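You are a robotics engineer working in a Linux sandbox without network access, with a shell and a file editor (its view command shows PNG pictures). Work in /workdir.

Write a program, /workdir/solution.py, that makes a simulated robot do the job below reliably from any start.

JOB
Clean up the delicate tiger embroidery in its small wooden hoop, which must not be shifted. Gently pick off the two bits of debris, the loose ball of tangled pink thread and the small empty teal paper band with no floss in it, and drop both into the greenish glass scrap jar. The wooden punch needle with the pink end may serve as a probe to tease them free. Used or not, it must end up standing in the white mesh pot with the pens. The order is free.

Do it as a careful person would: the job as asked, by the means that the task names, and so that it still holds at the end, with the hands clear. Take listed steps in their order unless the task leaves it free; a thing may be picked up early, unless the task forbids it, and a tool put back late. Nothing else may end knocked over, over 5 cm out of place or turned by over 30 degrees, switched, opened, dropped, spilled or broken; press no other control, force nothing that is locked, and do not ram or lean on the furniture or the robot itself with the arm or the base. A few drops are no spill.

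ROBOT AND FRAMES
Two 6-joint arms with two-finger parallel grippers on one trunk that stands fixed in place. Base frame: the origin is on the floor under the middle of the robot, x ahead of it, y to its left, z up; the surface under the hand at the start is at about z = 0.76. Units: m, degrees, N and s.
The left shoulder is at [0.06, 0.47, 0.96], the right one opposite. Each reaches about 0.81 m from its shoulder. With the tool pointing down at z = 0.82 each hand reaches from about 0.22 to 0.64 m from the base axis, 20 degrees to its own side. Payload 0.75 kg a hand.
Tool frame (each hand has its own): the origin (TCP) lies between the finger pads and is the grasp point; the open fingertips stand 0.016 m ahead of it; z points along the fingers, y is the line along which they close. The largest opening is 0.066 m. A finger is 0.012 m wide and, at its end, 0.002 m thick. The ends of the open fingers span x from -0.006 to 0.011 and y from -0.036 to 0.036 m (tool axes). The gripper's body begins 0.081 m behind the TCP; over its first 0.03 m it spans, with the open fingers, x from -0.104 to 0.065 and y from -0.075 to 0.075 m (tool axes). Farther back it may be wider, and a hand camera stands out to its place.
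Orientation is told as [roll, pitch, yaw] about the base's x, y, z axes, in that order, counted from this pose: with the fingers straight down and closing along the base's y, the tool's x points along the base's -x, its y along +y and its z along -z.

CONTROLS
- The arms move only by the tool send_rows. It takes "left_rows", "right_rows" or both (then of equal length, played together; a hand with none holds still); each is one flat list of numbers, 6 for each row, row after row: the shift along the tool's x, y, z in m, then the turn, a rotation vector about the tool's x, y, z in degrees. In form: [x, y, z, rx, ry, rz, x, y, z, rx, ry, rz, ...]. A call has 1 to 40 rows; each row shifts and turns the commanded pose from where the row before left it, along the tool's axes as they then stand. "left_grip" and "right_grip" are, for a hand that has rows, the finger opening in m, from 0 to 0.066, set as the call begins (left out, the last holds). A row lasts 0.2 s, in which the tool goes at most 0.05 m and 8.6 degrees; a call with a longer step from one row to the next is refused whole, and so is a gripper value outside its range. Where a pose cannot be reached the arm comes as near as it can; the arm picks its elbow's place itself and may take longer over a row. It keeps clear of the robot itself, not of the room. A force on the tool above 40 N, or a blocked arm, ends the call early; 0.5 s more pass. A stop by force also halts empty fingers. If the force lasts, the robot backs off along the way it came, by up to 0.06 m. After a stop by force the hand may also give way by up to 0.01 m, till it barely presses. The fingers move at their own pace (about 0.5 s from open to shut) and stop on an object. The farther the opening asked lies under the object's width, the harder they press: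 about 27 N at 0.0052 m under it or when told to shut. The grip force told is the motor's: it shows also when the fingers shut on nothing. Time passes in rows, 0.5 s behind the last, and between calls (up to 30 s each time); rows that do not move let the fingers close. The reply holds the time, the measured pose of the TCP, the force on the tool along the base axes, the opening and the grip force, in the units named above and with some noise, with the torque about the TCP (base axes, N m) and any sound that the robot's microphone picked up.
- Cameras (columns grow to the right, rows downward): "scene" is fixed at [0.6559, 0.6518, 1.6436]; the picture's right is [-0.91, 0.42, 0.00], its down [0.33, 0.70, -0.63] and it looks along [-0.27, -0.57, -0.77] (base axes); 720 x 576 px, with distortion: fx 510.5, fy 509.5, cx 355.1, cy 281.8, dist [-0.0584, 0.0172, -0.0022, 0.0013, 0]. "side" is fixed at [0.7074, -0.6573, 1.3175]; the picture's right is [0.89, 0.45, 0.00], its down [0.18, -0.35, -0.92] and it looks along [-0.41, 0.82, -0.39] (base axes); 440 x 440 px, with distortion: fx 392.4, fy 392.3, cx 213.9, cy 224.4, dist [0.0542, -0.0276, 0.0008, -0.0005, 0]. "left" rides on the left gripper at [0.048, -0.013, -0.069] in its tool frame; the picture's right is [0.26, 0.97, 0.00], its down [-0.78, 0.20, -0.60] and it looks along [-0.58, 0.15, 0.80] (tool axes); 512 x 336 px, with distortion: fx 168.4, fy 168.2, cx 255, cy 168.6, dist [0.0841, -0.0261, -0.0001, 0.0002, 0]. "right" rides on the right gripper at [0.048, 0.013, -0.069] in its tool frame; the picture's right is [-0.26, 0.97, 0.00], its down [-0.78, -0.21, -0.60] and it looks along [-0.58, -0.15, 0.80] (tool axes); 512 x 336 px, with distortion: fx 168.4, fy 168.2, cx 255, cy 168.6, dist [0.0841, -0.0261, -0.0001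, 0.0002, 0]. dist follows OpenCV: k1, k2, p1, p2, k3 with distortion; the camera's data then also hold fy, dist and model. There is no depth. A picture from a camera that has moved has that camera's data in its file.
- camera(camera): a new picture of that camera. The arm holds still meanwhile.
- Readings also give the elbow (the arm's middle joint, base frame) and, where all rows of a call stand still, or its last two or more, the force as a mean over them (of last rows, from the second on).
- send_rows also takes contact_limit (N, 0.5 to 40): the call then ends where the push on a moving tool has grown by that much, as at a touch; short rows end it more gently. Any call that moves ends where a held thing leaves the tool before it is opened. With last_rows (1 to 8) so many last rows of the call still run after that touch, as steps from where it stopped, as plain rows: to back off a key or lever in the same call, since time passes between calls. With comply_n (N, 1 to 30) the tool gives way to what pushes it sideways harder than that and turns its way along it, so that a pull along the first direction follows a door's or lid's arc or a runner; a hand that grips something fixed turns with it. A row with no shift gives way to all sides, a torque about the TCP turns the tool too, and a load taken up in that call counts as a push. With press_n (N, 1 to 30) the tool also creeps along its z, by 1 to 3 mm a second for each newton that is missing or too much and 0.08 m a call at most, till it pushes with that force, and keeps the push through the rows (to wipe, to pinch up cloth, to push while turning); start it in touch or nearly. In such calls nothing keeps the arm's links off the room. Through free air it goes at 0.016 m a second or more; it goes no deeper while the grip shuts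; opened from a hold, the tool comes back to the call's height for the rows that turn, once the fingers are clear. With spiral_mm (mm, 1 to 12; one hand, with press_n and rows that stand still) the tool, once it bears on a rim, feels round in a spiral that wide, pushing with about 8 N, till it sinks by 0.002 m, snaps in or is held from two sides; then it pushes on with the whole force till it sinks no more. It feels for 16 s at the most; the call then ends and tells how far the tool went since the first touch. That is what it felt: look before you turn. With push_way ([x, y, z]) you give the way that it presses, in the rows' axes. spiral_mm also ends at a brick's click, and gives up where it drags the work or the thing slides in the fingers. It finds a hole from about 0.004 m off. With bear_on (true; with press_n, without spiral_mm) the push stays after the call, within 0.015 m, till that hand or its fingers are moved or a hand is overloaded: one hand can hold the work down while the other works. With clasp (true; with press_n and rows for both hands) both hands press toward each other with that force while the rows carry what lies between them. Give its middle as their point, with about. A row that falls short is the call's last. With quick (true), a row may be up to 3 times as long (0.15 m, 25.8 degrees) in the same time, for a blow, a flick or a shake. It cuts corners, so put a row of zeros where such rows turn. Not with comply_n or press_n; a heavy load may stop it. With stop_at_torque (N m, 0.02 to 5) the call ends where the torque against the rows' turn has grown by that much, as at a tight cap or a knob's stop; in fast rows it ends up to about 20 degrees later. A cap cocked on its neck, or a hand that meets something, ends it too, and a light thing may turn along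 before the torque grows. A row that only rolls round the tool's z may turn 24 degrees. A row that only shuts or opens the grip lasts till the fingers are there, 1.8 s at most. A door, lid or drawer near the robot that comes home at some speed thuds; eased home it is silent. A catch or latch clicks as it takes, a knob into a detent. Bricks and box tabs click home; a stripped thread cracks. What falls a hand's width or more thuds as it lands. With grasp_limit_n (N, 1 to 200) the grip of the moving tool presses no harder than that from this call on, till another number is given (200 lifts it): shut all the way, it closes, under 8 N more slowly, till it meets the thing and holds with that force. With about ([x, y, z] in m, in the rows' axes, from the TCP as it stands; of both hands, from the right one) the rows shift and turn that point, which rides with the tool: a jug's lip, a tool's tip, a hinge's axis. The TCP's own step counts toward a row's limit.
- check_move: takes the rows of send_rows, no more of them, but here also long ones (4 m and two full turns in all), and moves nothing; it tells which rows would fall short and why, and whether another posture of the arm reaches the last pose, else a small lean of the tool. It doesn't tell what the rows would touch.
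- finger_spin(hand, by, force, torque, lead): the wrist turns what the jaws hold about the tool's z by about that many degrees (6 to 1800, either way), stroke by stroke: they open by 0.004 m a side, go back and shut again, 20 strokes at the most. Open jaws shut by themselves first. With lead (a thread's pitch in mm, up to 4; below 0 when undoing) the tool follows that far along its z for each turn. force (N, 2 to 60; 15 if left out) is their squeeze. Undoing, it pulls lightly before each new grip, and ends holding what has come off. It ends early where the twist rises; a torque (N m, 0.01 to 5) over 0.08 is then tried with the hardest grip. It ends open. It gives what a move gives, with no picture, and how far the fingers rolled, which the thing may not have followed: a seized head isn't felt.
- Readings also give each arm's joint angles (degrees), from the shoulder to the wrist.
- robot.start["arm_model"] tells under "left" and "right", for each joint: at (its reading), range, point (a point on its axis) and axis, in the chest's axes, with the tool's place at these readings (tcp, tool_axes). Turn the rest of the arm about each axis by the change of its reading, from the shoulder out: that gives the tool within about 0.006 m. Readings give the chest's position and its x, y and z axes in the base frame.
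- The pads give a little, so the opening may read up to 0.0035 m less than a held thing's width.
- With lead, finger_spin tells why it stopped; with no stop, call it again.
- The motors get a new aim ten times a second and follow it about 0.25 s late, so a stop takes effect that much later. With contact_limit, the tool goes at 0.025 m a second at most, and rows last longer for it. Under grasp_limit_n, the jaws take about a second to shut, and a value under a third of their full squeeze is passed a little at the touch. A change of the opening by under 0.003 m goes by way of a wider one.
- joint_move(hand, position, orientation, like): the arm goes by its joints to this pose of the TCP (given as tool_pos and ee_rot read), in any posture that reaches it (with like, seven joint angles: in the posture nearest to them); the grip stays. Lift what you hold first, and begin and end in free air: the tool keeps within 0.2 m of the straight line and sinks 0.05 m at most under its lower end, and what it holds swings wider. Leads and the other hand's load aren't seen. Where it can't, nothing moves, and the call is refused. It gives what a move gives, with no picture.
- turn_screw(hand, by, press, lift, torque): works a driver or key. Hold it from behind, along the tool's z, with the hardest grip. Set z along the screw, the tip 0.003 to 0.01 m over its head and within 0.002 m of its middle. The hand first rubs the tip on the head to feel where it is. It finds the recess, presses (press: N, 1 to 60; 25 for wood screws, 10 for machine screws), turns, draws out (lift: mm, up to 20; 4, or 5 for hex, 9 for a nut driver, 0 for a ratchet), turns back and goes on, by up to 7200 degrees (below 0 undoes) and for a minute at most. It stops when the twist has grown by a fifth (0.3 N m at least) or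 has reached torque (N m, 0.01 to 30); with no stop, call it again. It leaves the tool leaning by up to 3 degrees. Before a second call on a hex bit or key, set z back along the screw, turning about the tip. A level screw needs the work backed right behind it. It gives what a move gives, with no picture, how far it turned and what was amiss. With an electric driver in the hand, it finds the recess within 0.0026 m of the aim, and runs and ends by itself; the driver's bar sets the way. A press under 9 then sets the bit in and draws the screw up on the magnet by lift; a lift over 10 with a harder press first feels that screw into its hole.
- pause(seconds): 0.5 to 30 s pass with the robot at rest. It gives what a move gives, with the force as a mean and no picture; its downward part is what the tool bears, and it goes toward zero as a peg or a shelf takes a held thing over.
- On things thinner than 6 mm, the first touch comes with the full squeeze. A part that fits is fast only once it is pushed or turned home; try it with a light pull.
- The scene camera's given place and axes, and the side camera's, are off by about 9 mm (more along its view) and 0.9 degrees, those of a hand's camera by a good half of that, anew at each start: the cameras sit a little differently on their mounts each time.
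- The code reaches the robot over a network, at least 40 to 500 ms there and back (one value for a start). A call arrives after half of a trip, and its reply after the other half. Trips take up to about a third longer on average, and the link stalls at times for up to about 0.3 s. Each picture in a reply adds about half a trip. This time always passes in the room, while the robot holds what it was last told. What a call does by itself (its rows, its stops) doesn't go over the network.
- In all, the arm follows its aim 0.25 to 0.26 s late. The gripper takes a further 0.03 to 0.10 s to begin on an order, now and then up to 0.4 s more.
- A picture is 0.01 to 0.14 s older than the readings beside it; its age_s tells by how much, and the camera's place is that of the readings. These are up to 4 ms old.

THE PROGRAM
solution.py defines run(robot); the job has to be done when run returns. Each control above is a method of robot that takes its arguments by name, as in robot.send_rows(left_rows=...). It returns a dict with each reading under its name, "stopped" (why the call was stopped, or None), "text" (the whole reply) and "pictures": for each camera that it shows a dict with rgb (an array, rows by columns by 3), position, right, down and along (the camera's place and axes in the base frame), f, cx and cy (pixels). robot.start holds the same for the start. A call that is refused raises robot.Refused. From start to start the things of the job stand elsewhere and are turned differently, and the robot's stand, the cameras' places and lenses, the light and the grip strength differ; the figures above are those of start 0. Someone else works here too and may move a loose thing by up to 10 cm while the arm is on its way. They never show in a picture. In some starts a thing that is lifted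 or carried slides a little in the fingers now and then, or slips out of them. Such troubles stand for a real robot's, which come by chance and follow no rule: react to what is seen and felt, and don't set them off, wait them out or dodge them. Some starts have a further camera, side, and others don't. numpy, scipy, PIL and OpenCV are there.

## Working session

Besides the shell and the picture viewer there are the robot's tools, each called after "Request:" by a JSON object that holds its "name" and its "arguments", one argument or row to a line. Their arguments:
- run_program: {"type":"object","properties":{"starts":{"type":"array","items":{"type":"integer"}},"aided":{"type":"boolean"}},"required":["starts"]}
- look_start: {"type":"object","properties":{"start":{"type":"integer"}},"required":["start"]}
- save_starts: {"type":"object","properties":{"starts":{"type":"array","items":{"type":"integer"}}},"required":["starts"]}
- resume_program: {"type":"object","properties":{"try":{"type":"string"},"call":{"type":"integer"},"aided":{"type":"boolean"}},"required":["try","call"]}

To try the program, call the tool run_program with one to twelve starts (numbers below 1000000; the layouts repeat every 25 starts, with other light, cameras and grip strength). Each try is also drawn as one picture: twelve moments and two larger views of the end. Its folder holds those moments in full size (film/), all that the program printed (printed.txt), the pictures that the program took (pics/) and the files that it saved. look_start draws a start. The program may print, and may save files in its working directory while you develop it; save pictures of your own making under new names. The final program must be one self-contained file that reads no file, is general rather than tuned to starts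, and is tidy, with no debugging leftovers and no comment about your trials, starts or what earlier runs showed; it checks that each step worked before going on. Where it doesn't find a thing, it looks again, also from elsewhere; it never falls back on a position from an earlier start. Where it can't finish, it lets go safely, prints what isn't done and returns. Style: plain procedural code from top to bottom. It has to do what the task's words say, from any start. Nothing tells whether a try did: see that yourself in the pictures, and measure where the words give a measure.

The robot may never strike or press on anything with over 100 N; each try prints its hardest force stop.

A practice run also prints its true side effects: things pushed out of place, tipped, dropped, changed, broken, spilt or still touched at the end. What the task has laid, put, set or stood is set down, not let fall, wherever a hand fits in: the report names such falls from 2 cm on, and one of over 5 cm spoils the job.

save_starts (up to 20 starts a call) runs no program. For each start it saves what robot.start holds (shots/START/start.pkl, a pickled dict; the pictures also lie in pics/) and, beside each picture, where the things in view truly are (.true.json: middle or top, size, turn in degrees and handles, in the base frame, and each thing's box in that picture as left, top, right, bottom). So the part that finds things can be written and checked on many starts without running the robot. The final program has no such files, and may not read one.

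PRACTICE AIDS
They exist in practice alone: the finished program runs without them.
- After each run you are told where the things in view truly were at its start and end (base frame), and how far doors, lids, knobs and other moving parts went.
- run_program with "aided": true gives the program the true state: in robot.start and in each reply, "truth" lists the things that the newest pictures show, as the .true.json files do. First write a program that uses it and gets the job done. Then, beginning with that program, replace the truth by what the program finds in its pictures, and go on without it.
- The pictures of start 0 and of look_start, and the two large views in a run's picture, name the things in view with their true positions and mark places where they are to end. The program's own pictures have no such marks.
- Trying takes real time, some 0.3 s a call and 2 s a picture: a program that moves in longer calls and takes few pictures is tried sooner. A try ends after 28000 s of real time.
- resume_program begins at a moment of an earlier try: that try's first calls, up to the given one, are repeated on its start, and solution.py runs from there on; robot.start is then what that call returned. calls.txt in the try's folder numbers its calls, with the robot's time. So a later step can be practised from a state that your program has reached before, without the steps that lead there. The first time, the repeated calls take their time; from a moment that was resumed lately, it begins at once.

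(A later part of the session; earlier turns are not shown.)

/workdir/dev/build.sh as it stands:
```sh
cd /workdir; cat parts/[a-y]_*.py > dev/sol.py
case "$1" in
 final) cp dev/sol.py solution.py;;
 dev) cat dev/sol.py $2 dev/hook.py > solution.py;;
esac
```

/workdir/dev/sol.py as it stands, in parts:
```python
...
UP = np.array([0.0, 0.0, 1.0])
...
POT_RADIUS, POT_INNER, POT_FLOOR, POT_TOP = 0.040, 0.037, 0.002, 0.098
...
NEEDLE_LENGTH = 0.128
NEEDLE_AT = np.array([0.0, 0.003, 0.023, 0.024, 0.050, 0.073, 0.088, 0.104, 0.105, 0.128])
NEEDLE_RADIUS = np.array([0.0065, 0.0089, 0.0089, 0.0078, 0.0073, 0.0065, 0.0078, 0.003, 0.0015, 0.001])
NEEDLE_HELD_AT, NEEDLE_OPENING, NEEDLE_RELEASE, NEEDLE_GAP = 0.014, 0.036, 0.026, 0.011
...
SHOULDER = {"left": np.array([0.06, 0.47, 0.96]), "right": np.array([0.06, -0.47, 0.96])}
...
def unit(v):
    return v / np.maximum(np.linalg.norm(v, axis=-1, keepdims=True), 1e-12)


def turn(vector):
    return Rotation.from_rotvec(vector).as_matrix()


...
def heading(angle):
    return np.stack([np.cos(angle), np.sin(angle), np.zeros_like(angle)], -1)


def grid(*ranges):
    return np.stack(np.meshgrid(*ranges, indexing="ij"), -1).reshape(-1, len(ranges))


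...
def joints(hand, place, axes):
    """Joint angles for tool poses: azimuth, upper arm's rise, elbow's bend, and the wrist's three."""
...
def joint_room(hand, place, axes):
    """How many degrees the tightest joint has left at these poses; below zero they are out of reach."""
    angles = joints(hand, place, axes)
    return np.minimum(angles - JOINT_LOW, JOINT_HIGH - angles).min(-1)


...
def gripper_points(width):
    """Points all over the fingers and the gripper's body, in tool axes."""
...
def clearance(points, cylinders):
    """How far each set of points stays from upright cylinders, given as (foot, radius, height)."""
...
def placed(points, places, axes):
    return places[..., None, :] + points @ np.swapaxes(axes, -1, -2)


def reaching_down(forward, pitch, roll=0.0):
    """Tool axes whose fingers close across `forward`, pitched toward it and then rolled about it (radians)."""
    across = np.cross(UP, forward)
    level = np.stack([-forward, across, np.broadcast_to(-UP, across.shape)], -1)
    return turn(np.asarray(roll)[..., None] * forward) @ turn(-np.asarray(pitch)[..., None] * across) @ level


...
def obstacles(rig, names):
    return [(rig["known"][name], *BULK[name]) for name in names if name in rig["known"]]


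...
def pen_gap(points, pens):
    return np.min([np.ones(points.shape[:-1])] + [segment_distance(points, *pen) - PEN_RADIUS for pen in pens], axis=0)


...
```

```bash
cd /workdir && cat parts/f_needle.py parts/g_run.py
```

```text
# ---------------------------------------------------------------- the needle

def watching_pose(rig, hand, azimuth, elevation, distance=0.27):
    """The tool pose from which a hand's camera looks at the pot's mouth, just past its fingertips."""
    camera = rig["told mount"][hand][0]
    toward = -np.cos(elevation) * heading(azimuth) - np.sin(elevation) * UP
    axes = Rotation.align_vectors([toward, np.cross(heading(azimuth), UP)],
                                  [unit([0.018, 0, TIP_Z] - camera), [0, 1, 0]], weights=[100, 1])[0].as_matrix()
    return rig["known"]["pot"] + 0.11 * UP - distance * toward - axes @ camera, axes


def watching_poses(rig, hand):
    """The two poses farthest apart on the hand's side of the pot that it reaches, clear of the other hand."""
    place, axes = pose(rig, other(hand))
    taken, side = place - 0.12 * axes[:, 2], np.sign(SHOULDER[hand][1])
    poses = [watching_pose(rig, hand, *angles) for angles in np.radians(grid(side * np.arange(50, 121, 5), [38, 50]))]
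    poses = [(place, axes) for place, axes in poses
             if joint_room(hand, place, axes) > 3 and flat_distance(place - 0.12 * axes[:, 2], taken) > 0.22]
    return max(combinations(poses, 2), key=lambda pair: np.linalg.norm(pair[0][0] - pair[1][0]), default=poses)


def watch_pot(rig, hand):
    """Views from this hand's watching poses, in the pot's own frame."""
    views = []
    if opening(rig, hand) < OPEN - 0.005:
        grip(rig, hand, OPEN)
    for place, axes in sorted(watching_poses(rig, hand), key=lambda there: np.linalg.norm(there[0] - pose(rig, hand)[0])):
        if not drive(rig, hand, place, axes):
            continue
        view = look(rig, hand)
        pot = find_round(view, "pot", rig["known"]["pot"], 0.15)
        if pot:
            rig["known"]["pot"] = np.r_[(pot["foot"] + POT_TOP * pot["up"])[:2], TABLE_Z]
            views.append(seen_from_pot(view, pot))
    return views


def fixed_pot_views(rig):
    views = [look(rig, camera) for camera in rig["fixed"]]
    pots = [find_round(view, "pot", rig["known"]["pot"], 0.08) for view in views]
    return [seen_from_pot(view, pot) for view, pot in zip(views, pots) if pot]


def needle_grasp(rig, hand, needle):
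    """Merit and axes of the best grasp behind the pink end, with the camera turned away from the tip."""
    way, middle = needle["way"], needle["end"] + NEEDLE_HELD_AT * needle["way"]
    pitch, roll = np.radians(grid(np.arange(-16, 17, 2), np.arange(-16, 17, 2))).T
    axes = reaching_down(unit(way * [1, 1, 0]), pitch, roll)
    places = pinch_place(axes, NEEDLE_OPENING, middle, np.r_[middle[:2], TABLE_Z])
    merit = grasp_merit(rig, hand, places, axes, NEEDLE_OPENING, BULK) + 45 * pitch - 150 * roll ** 2
    return merit.max(), axes[merit.argmax()]


def pick_needle(rig, hand, needle):
    """Close in on the lying needle, feel for the table and lift it. Returns its pose in the tool frame, or None."""
    def goal():
        middle = needle["end"] + NEEDLE_HELD_AT * needle["way"]
        return pinch_place(axes, NEEDLE_OPENING, middle, np.r_[middle[:2], TABLE_Z])

    grip(rig, hand, NEEDLE_OPENING)
    for stand_off, span in ((0.13, 0.14), (0.06, 0.04), (0.03, 0.03)):
        merit, axes = needle_grasp(rig, hand, needle)
        if not np.isfinite(merit) or not travel(rig, hand, goal() - stand_off * axes[:, 2], axes):
            return None
        note("stand", pose(rig, hand)[0] - goal() + stand_off * axes[:, 2], rig["reading"][hand + "_ee_rot"], joints(hand, *pose(rig, hand)))
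        needle = find_lying_needle(look(rig, hand), needle["end"], span)
        note("needle", needle)
        if needle is None:
            return None
    if not drive(rig, hand, goal() - 0.008 * axes[:, 2], axes, 0.006):
        return None
    creep(rig, hand, -UP, 0.02)
    note("down", pose(rig, hand)[0] - goal())
    grip(rig, hand, 0.0)
    place, axes = pose(rig, hand)
    note("shut", place - goal(), opening(rig, hand))
    way = unit(needle["way"] @ axes * [1, 0, 1])
    end = ((needle["end"] + [0, 0, (place - goal())[2]] - place) @ axes) * [1, 0, 1]
    return {"end": end, "way": way} if lift(rig, hand, -0.05 * axes[:, 2]) else None


def pen_gap(points, pens):
    return np.min([np.ones(points.shape[:-1])] + [segment_distance(points, *pen) - PEN_RADIUS for pen in pens], axis=0)


def plan_standing(rig, hand, held, pens):
    """Where the needle is best stood: its tip in the pot's frame and the tool's axes, or None.

    The hand comes from the robot's side. The needle leans away from it, toward a free stretch of the rim.
    """
    azimuth, lean = np.radians(grid(np.sign(-SHOULDER[hand][1]) * np.arange(-20, 61, 5), np.arange(6, 22, 3))).T
    slope = np.arctan2(held["way"][2], -held["way"][0])
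    axes = reaching_down(heading(azimuth), np.pi / 2 - lean - slope) @ turn(np.pi * UP)
    offsets = axes @ (held["end"] + NEEDLE_LENGTH * held["way"])
    room = joint_room(hand, rig["known"]["pot"] - offsets, axes)
    spots = grid(*[np.arange(-0.03, 0.031, 0.003)] * 2, [POT_FLOOR + NEEDLE_GAP])
    along = np.linspace(0, NEEDLE_LENGTH, 17)
    swept = np.maximum.accumulate(np.interp(NEEDLE_LENGTH - along, NEEDLE_AT, NEEDLE_RADIUS))
    around = [(foot - rig["known"]["pot"], radius, height) for foot, radius, height in obstacles(rig, ["jar"])]
    best, gripper = None, gripper_points(NEEDLE_RELEASE)
    for index in np.flatnonzero(room > 5):
        path = spots[:, None] - along[:, None] * (axes[index] @ held["way"])
        wall_gap = np.where(path[..., 2] < POT_TOP + 0.005, POT_INNER - np.linalg.norm(path[..., :2], axis=-1), 1)
        gap = (np.minimum(wall_gap, pen_gap(path, pens)) - swept).min(1)
        tips, gap, forward = spots[gap > -0.002], gap[gap > -0.002], heading(azimuth[index])
        if not len(tips):
            continue
        body = placed(gripper, tips - offsets[index], axes[index])
        free = np.min([clearance(body, around + [(np.zeros(3), POT_RADIUS, POT_TOP)]),
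                       body[..., 2].min(1) - 0.012, pen_gap(body, pens).min(1)], axis=0)
        fall = np.sqrt(np.maximum((POT_INNER - 0.008) ** 2 - (tips @ np.cross(UP, forward)) ** 2, 0)) - tips @ forward
        fallen = (tips - NEEDLE_GAP * UP)[:, None] + along[:, None] * unit(fall[:, None] * forward + POT_TOP * UP)[:, None]
        merit = (np.minimum(gap, free) + 0.2 * (np.minimum(free, 0.015) + gap) + 1e-4 * min(room[index], 20)
                 + np.minimum((pen_gap(fallen, pens) - swept).min(1), 0) - 0.05 * fall)
        if best is None or merit.max() > best[0]:
            best = merit.max(), tips[merit.argmax()], axes[index], gap[merit.argmax()], free[merit.argmax()], np.degrees([azimuth[index], lean[index]]), room[index]
    note("plan", best and best[:2] + best[3:])
    return best[1:3] if best and best[0] > -0.015 else None


def insert_needle(rig, hand, held, pens):
    """Lower the needle into the pot in stages, measured by the other hand. Returns whether its tip is down."""
    plan, pot = plan_standing(rig, hand, held, pens), rig["known"]["pot"]
    if plan is None:
        return False
    tip, axes = plan
    way, watcher, stages = axes @ held["way"], other(hand), [0.105, 0.05, 0.0]
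    home = pot + tip - axes @ (held["end"] + NEEDLE_LENGTH * held["way"])
    if not travel(rig, hand, home - 0.125 * way, axes, home[2] + 0.15):
        return False
    for _ in range(8):
        views = watch_pot(rig, watcher) + fixed_pot_views(rig)
        place, axes = pose(rig, hand)
        grasp = axes @ held["end"]
        needle = find_held_needle(views, place + grasp - rig["known"]["pot"], axes @ held["way"])
        if needle is None or not holds(rig, hand) or flat_distance(pot, rig["known"]["pot"]) > 0.02:
            return False
        ends = needle["end"] + np.outer([0, NEEDLE_LENGTH], needle["way"]) - tip
        short, astray = -ends[1] @ way, np.linalg.norm(np.cross(ends, way), axis=1).max()
        note("stage", stages, short, astray, ends[1], needle["way"] - axes @ held["way"], joints(hand, place, axes))
        if short < 0.006 and astray < 0.02:
            return True
        if short < stages[0] + 0.012 and astray < (0.005 if short > 0.08 else 0.008):
            stages = stages[1:] or stages
        fix = swing(needle["way"], way)
        goal = place + grasp - fix @ grasp - ends[0] - (stages[0] + NEEDLE_LENGTH) * way
        if not drive(rig, hand, goal, fix @ axes, 0.008):
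            return False
    return False


def withdraw(rig, hand):
    """Take the hand straight up until a held needle clears the pens."""
    place, axes = pose(rig, hand)
    drive(rig, hand, np.r_[place[:2], max(place[2], TABLE_Z + 0.27)], axes, 0.015)


def needle_stands(rig, hand):
    """Whether this hand and the fixed cameras see the needle standing in the pot."""
    park(rig, other(hand))
    stands = find_standing_needle(watch_pot(rig, hand) + fixed_pot_views(rig))
    park(rig, hand)
    return stands


def survey_pens(rig):
    """The pens' places in the pot, or None if the pot is not found."""
    hand = nearest_hand(rig["known"].get("pot", WORK_MIDDLE))
    view, pot = sight(rig, hand, "pot", 0.22)
    pens = pot and find_pens([seen_from_pot(view, pot)] + watch_pot(rig, hand))
    note("pens", pens)
    park(rig, hand)
    return pens


def stand_needle(rig):
    """Stand the needle in the pot. Returns whether it was seen to stand there."""
    hand, held, pens = HANDS[0], None, None
    for _ in range(ATTEMPTS):
        if not (held and holds(rig, hand)):
            needle = next(filter(None, map(find_lying_needle, views_all_over(rig))), None)
            pens = survey_pens(rig)
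            if pens is None or needle is None:
                return pens is not None and needle_stands(rig, nearest_hand(rig["known"]["pot"]))
            hand = max(HANDS, key=lambda hand: needle_grasp(rig, hand, needle)[0])
            note("hand", hand, needle, [needle_grasp(rig, hand, needle)[0] for hand in HANDS])
            held = pick_needle(rig, hand, needle)
            note("in hand", held)
            if held is None:
                continue
        if insert_needle(rig, hand, held, pens):
            grip(rig, hand, NEEDLE_RELEASE)
            place, axes = pose(rig, hand)
            drive(rig, hand, place - 0.05 * axes[:, 2] + 0.015 * UP, axes, 0.006)
            withdraw(rig, hand)
            if needle_stands(rig, other(hand)):
                return True
        withdraw(rig, hand)
        park(rig, other(hand))
    put_back(rig, hand)
    return False


# ---------------------------------------------------------------- the job

def run(robot):
    rig = set_up(robot)
    to_do = {name: f"the {name} is not in the scrap jar" for name in DEBRIS}
    to_do["needle"] = "the punch needle does not stand in the pen pot"
    try:
        for name in ROUND:
            locate(rig, name)
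        views = [look(rig, camera) for camera in rig["fixed"]]
        rig["first views"] = [(view, find_round(view, "hoop")) for view in views]
        for name in DEBRIS:
            if clear_debris(rig, name):
                del to_do[name]
        if stand_needle(rig):
            del to_do["needle"]
    except robot.Refused as refusal:
        print("The robot refused a move:", refusal)
    for hand in HANDS:
        put_back(rig, hand)
        park(rig, hand)
    print("Not done: " + "; ".join(to_do.values()) + "." if to_do else "Done.")
```

```bash
cd /workdir; cat dev/hook.py; cat dev/data.py; cat dev/calls.py; cat dev/tr.py; cat dev/main3.py; cat dev/t20.py; ls runs | tail -30; nproc
```

```text
# ---- development hook (never in the final file)
import pickle as _pk, time as _tm
np.set_printoptions(suppress=True, linewidth=200, precision=4)
_run = run
class _Spy:
    def __init__(s, robot): s.r = robot; s.start = robot.start; s.Refused = robot.Refused; s.log = [('start', {}, robot.start)]
    def fill(s):
        s.start = dict(s.start); s.start['pictures'] = dict(s.start.get('pictures') or {})
        for c in ('left', 'right', 'scene'):
            if c not in s.start['pictures']: s.start['pictures'][c] = s.r.camera(camera=c)['pictures'][c]
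        s.log = [('start', {}, s.start)]
    def __getattr__(s, n):
        f = getattr(s.r, n)
        def g(**kw):
            r = f(**kw); s.log.append((n, kw, r))
            if r.get('stopped'): print('  STOP', len(s.log) - 1, r['stopped'][:110]); _pk.dump((s.log, _NOTES), open('log.pkl', 'wb'))
            return r
        return g
def run(robot):
    s = _Spy(robot); s.fill(); _SPY.append(s)
    try: _run(s)
    finally: _pk.dump((s.log, _NOTES), open('log.pkl', 'wb'))
_NOTES = []
def _f(x):
    if isinstance(x, dict): return '{' + ' '.join(k + ':' + _f(v) for k, v in x.items()) + '}'
    if isinstance(x, (list, tuple)) and x and not all(map(np.isscalar, x)): return '(' + ' '.join(map(_f, x)) + ')'
    if isinstance(x, (np.ndarray, list, tuple)): return '[' + ' '.join('%.4g' % round(v, 4) for v in np.ravel(x)) + ']'
    return '%.4g' % x if isinstance(x, (float, np.floating)) else str(x)
def note(*a):
    _NOTES.append((len(_SPY[0].log) - 1,) + a)
    with open('notes.txt', 'a') as f: f.write('%d ' % (len(_SPY[0].log) - 1) + ' '.join(map(_f, a)) + '\n')
_SPY = []
import sys; sys.path.insert(0,'dev')
import pickle,json,glob,numpy as np,cv2,time
np.set_printoptions(suppress=True,linewidth=200,precision=4)
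from sol import *
DOWN=np.diag([-1.,1,-1])
def rot(e): return Rotation.from_euler('xyz',e,degrees=True).as_matrix()@DOWN
def truth(th):
    T={}
    for t in th:
        if t['name']!='thread tangle' or t['centre'][2]>.776: T[t['name']]=np.array(t['centre'])
    N={'hoop':'tiger embroidery hoop','jar':'scrap jar','pot':'pen pot','needle':'punch needle','band':'empty skein band','tangle':'thread tangle'}
    T={k:T[v] for k,v in N.items()};T['hoop']=T['hoop']-[.004,0,0];return T
def mounts(st):
    M={}
    for h in HANDS:
        v=make_view(st['pictures'][h]);R=rot(st[h+'_ee_rot']);p=np.array(st[h+'_tool_pos'])
        v['place'],v['axes']=R.T@(v['place']-p),R.T@v['axes'];M[h]=((v['place'],v['axes']),find_mount(v,st[h+'_grip_width']))
    return M
def hview(p,h,M):
    v=make_view(p)
    if h in M:
        (gp,gR),(tp,tR)=M[h];R=v['axes']@gR.T;t=v['place']-R@gp;v['place'],v['axes']=t+R@tp,R@tR;v['slack']=.07;v['tool']=(t,R)
    v['rgb']=p['rgb'];return v
def shots(n=range(40)):
    for s in n:
        st=pickle.load(open(f'shots/{s}/start.pkl','rb'))
        yield s,st,truth(sum([json.load(open(f'shots/{s}/pics/000_{c}.true.json'))['things'] for c in st['pictures']],[]))
def logs():
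    for f in sorted(glob.glob('runs/006*/log.pkl')):
        log,_=pickle.load(open(f,'rb'));st=log[0][1];M=mounts(st)
        yield f[9:16],truth(st['truth']),[(t,c,hview(p,c,M)) for t,r,l in log[1:] for c,p in r['pictures'].items()]
def tile(v,c,half,curves,size=300,img=None):
    c=project(v,c);k=size/(2*half)
    src=v['rgb'][...,::-1].copy() if img is None else cv2.cvtColor(np.clip(img*255,0,255).astype(np.uint8),cv2.COLOR_GRAY2BGR)
    im=cv2.warpAffine(src,np.array([[k,0,size/2-k*c[0]],[0,k,size/2-k*c[1]]]),(size,size),flags=cv2.INTER_CUBIC)
    for P in curves:
        for u in (project(v,P)-c)*k+size/2: cv2.circle(im,(int(round(u[0])),int(round(u[1]))),1,(0,0,255),-1)
    return im
def sheet(ims,n,f='out/a.png'):
    ims=ims+[ims[0]*0]*(-len(ims)%n);cv2.imwrite(f,np.vstack([np.hstack(ims[i:i+n]) for i in range(0,len(ims),n)]))
def rings_of(r,name):
    vals=np.r_[r['foot'],Rotation.from_matrix(swing(UP,r['up'])).as_rotvec()[:2]]
    return [ring(vals,*c[:2])[0][::3] for c in ROUND[name][4]]
import sol
sol.note=lambda *a:None
def load(d):
    log,N=pickle.load(open(f'runs/{d}/log.pkl','rb'))
    class Rb: start=log[0][2]
    rig=set_up(Rb)
    def V(i):
        c=log[i][1]['camera'];p=log[i][2]['pictures'][c];v=hand_view(rig,c,p) if c in HANDS else make_view(p);v['rgb']=p['rgb'];v['name']=c;return v
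    return log,N,rig,V
def outline(v,end,way):
    at=np.linspace(0,.128,33);r=np.interp(at,NEEDLE_AT,NEEDLE_RADIUS);ac=unit(np.cross(way,end-v['place']))
    return [end+at[:,None]*way+s*r[:,None]*ac for s in(1,-1)]
from data import *
log,N=pickle.load(open(f'runs/{sys.argv[1]}/log.pkl','rb'))
for i in range(int(sys.argv[2]),min(len(log),int(sys.argv[3])+1)):
    n,kw,r=log[i]
    if n!='send_rows': print(i,n,kw);continue
    h='left' if 'left_rows' in kw else 'right';rows=np.reshape(kw[h+'_rows'],(-1,6))
    print(i,h[0],len(rows),(rows.sum(0)*[1e3,1e3,1e3,1,1,1]).round(1),(np.array(r[h+'_tool_pos'])*1e3).round(1),r[h+'_ee_rot'],joints(h,np.array(r[h+'_tool_pos']),rot(r[h+'_ee_rot'])).round(1),r[h+'_grip_width'],r[h+'_finger_force'],r['stopped'] or '')
from data import *
log,N=pickle.load(open(f'runs/{sys.argv[1]}/log.pkl','rb'))
names=sys.argv[4].split(',') if len(sys.argv)>4 else ['pen pot','punch needle','pen']
last={}
for i in range(int(sys.argv[2]),min(len(log),int(sys.argv[3])+1)):
    n,kw,r=log[i];out=[]
    for t in r.get('truth',[]) if n in('camera','start') else []:
        if t['name'] in names:
            k=t['name']+(str(t['yaw']>0) if t['name']=='pen' else '')+(str(round(t['size'][0],3)) if 0 else '');val=([round(c*1e3) for c in t['centre']],t.get('yaw'),t.get('tilt'))
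            if last.get(k)!=val: out.append((t['name'],*val));last[k]=val
    if out: print(i,*out)


def run(robot):
    rig = set_up(robot); h = "left"
    rig["lead"][h] = np.array([-0.1, -0.5, 0.2, 0.15, 0.25, -0.15])
    def show(tag):
        r = robot.camera(camera="side")
        print(tag, pose(rig, h)[0], [(t["name"], t["centre"], t.get("yaw"), t.get("foot_top_z")[0]) for t in r["truth"] if t["name"] in ("pen pot", "punch needle")])
    creep(rig, h, -UP, 0.006)
    show("lowered")
    grip(rig, h, 0.026)
    show("released")
    robot.pause(seconds=3)
    show("later")
from data import *
pens=[(np.array([-0.0176,-0.0261,0.006]),np.array([0.0079,0.048,0.1244])),(np.array([0.0055,0.031,0.006]),np.array([-0.0152,-0.0463,0.1233]))]
rig={'known':{'pot':np.array([.35,-.1,.76]),'jar':np.array([.4,.15,.76])}}
sol.note=lambda *a:print('   ',a[1] and [np.round(x,4) for x in a[1]],end='\n')
for hand in ('left',):
  for slope in (-3,4,35):
    for h in (.008,.011,.014):
        for g in ((.011,.015) if slope<10 else (.003,)):
            sol.NEEDLE_GAP=g;s=np.radians(slope);way=np.array([-np.cos(s),0,np.sin(s)])
            print(hand,slope,h,g,end='')
            plan_standing(rig,hand,{'end':np.array([.003,0,.0102])-h*way,'way':way},pens)
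009_start10
009_start3
010_start0
010_start3
011_start0
011_start3
012_start0
012_start3
013_start0
013_start3
014_start0
015_start0
016_start1
016_start17
017_start17
018_start17
018_start2
018_start4
018_start5
019_start17
020_start17
021_start17
022_start2
022_start4
022_start5
022_start6
022_start7
022_start8
023_start6
024_start6
2
```

View /workdir/start0/pics/000_scene.png

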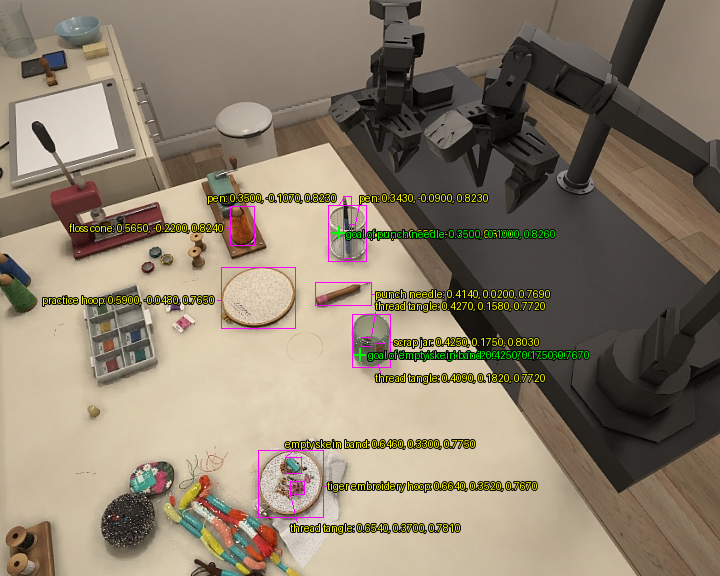

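```bash
cd /workdir && sh dev/build.sh && cat > dev/t21.py <<'E'
from data import *
pens=[(np.array([-0.0176,-0.0261,0.006]),np.array([0.0079,0.048,0.1244])),(np.array([0.0055,0.031,0.006]),np.array([-0.0152,-0.0463,0.1233]))]
rig={'known':{'pot':np.array([.35,-.1,.76]),'jar':np.array([.4,.15,.76])}}
def gp(width,cam):
    P=gripper_points(width)
    if cam: P=np.concatenate([P,grid([.03,.05,.07],np.linspace(-.035,.035,5),[-.06,-.08])])
    return P
def plan(hand, held, flip, g, cam):
    azimuth, lean = np.radians(grid(np.sign(-SHOULDER[hand][1]) * np.arange(-60, 121, 5), np.arange(3, 22, 3))).T
    slope = np.arctan2(held["way"][2], abs(held["way"][0]))
    axes = reaching_down(heading(azimuth), np.pi / 2 - lean - slope) @ turn(np.pi * UP*(not flip))
    offsets = axes @ (held["end"] + NEEDLE_LENGTH * held["way"])
    room = joint_room(hand, rig["known"]["pot"] - offsets, axes)
    spots = grid(*[np.arange(-0.03, 0.031, 0.003)] * 2, [POT_FLOOR + g])
    along = np.linspace(0, NEEDLE_LENGTH, 17)
    swept = np.maximum.accumulate(np.interp(NEEDLE_LENGTH - along, NEEDLE_AT, NEEDLE_RADIUS))
    around = [(foot - rig["known"]["pot"], radius, height) for foot, radius, height in obstacles(rig, ["jar"])]
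    best, gripper = None, gp(NEEDLE_RELEASE,cam)
    for index in np.flatnonzero(room > 5):
        path = spots[:, None] - along[:, None] * (axes[index] @ held["way"])
        wall_gap = np.where(path[..., 2] < POT_TOP + 0.005, POT_INNER - np.linalg.norm(path[..., :2], axis=-1), 1)
        gap = (np.minimum(wall_gap, pen_gap(path, pens)) - swept).min(1)
        tips, gap, forward = spots[gap > -0.002], gap[gap > -0.002], heading(azimuth[index])
        if not len(tips): continue
        body = placed(gripper, tips - offsets[index], axes[index])
        free = np.min([clearance(body, around + [(np.zeros(3), POT_RADIUS, POT_TOP)]), body[..., 2].min(1) - 0.012, pen_gap(body, pens).min(1)], axis=0)
        fall = np.sqrt(np.maximum((POT_INNER - 0.008) ** 2 - (tips @ np.cross(UP, forward)) ** 2, 0)) - tips @ forward
        fallen = (tips - g * UP)[:, None] + along[:, None] * unit(fall[:, None] * forward + POT_TOP * UP)[:, None]
        fg=(pen_gap(fallen, pens) - swept).min(1)
        merit = (np.minimum(gap, free) + 0.2 * (np.minimum(free, 0.015) + gap) + 1e-4 * min(room[index], 20) + np.minimum(fg, 0) - 0.05 * fall)
        k=merit.argmax()
        if best is None or merit.max() > best[0]:
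            best = merit.max(), tips[k], gap[k], free[k], fg[k], np.degrees([azimuth[index], lean[index]]), joints(hand, rig["known"]["pot"]+tips[k] - offsets[index], axes[index]).round()
    return best
for hand in ('left',):
 for flip,cam in ((0,0),(1,0),(1,1)):
  for slope in (-3,4):
    for h,g in ((.012,.004),(.012,.008),(.012,.012)):
            s=np.radians(slope);way=np.array([-np.cos(s)*(-1 if flip else 1),0,np.sin(s)])
            b=plan(hand,{'end':np.array([.003,0,.0102])-h*way,'way':way},flip,g,cam)
            print(hand,flip,cam,slope,h,g,b and [np.round(x,4) for x in b])
E
time python3 dev/t21.py
```

```text
left 0 0 -3 0.012 0.004 [np.float64(0.0015), array([-0.027,  0.012,  0.006]), np.float64(0.0026), np.float64(0.0006), np.float64(0.0008), array([-80.,   9.]), array([ -58.,   35.,   87., -151.,   49.,  -18.])]
left 0 0 -3 0.012 0.008 [np.float64(0.0034), array([0.012, 0.018, 0.01 ]), np.float64(0.0034), np.float64(0.0032), np.float64(0.0036), array([-75.,   6.]), array([ -55.,   34.,   86., -154.,   52.,  -15.])]
left 0 0 -3 0.012 0.012 [np.float64(0.0061), array([0.012, 0.003, 0.014]), np.float64(0.0041), np.float64(0.004), np.float64(0.0068), array([-80.,  15.]), array([ -55.,   33.,   75., -137.,   37.,  -31.])]
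left 0 0 4 0.012 0.004 [np.float64(0.0048), array([ 0.027, -0.   ,  0.006]), np.float64(0.004), np.float64(0.0041), np.float64(0.0086), array([-120.,    6.]), array([-44.,  13.,  35., -86.,  73., -70.])]
left 0 0 4 0.012 0.008 [np.float64(0.0064), array([ 0.009, -0.009,  0.01 ]), np.float64(0.0039), np.float64(0.0038), np.float64(0.0053), array([-85.,   9.]), array([ -54.,   33.,   74., -127.,   39.,  -38.])]
left 0 0 4 0.012 0.012 [np.float64(0.0082), array([ 0.009, -0.012,  0.014]), np.float64(0.0055), np.float64(0.0049), np.float64(0.0101), array([-30.,   6.]), array([-75.,  29.,  68., 113.,  49.,  47.])]
left 1 0 -3 0.012 0.004 [np.float64(0.0071), array([ 0.009, -0.006,  0.006]), np.float64(0.0048), np.float64(0.0049), np.float64(0.0091), array([-20.,   6.]), array([ -77.,   23.,   60.,  109.,   63., -131.])]
left 1 0 -3 0.012 0.008 [np.float64(0.0091), array([ 0.015, -0.009,  0.01 ]), np.float64(0.0072), np.float64(0.0059), np.float64(0.0125), array([-20.,   3.]), array([ -77.,   22.,   59.,  111.,   65., -133.])]
left 1 0 -3 0.012 0.012 [np.float64(0.011), array([ 0.015, -0.006,  0.014]), np.float64(0.0075), np.float64(0.008), np.float64(0.0118), array([-15.,   3.]), array([ -78.,   20.,   55.,  106.,   68., -128.])]
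left 1 0 4 0.012 0.004 [np.float64(0.0098), array([ 0.015, -0.006,  0.006]), np.float64(0.008), np.float64(0.0063), np.float64(0.0118), array([-15.,   3.]), array([ -78.,   22.,   55.,   99.,   64., -124.])]
left 1 0 4 0.012 0.008 [np.float64(0.0116), array([ 0.015, -0.006,  0.01 ]), np.float64(0.0077), np.float64(0.0085), np.float64(0.0118), array([-15.,   3.]), array([ -78.,   22.,   55.,   99.,   64., -123.])]
left 1 0 4 0.012 0.012 [np.float64(0.0118), array([ 0.015, -0.006,  0.014]), np.float64(0.0075), np.float64(0.0094), np.float64(0.0119), array([-20.,   3.]), array([ -77.,   26.,   61.,  104.,   59., -127.])]
left 1 1 -3 0.012 0.004 [np.float64(0.0071), array([ 0.009, -0.006,  0.006]), np.float64(0.0048), np.float64(0.0049), np.float64(0.0091), array([-20.,   6.]), array([ -77.,   23.,   60.,  109.,   63., -131.])]
left 1 1 -3 0.012 0.008 [np.float64(0.0091), array([ 0.015, -0.009,  0.01 ]), np.float64(0.0072), np.float64(0.0059), np.float64(0.0125), array([-20.,   3.]), array([ -77.,   22.,   59.,  111.,   65., -133.])]
left 1 1 -3 0.012 0.012 [np.float64(0.011), array([ 0.015, -0.006,  0.014]), np.float64(0.0075), np.float64(0.008), np.float64(0.0118), array([-15.,   3.]), array([ -78.,   20.,   55.,  106.,   68., -128.])]
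left 1 1 4 0.012 0.004 [np.float64(0.0098), array([ 0.015, -0.006,  0.006]), np.float64(0.008), np.float64(0.0063), np.float64(0.0118), array([-15.,   3.]), array([ -78.,   22.,   55.,   99.,   64., -124.])]
left 1 1 4 0.012 0.008 [np.float64(0.0116), array([ 0.015, -0.006,  0.01 ]), np.float64(0.0077), np.float64(0.0085), np.float64(0.0118), array([-15.,   3.]), array([ -78.,   22.,   55.,   99.,   64., -123.])]
left 1 1 4 0.012 0.012 [np.float64(0.0118), array([ 0.015, -0.006,  0.014]), np.float64(0.0075), np.float64(0.0094), np.float64(0.0119), array([-20.,   3.]), array([ -77.,   26.,   61.,  104.,   59., -127.])]
real	0m32.010s
user	0m28.605s
sys	0m3.542s
```

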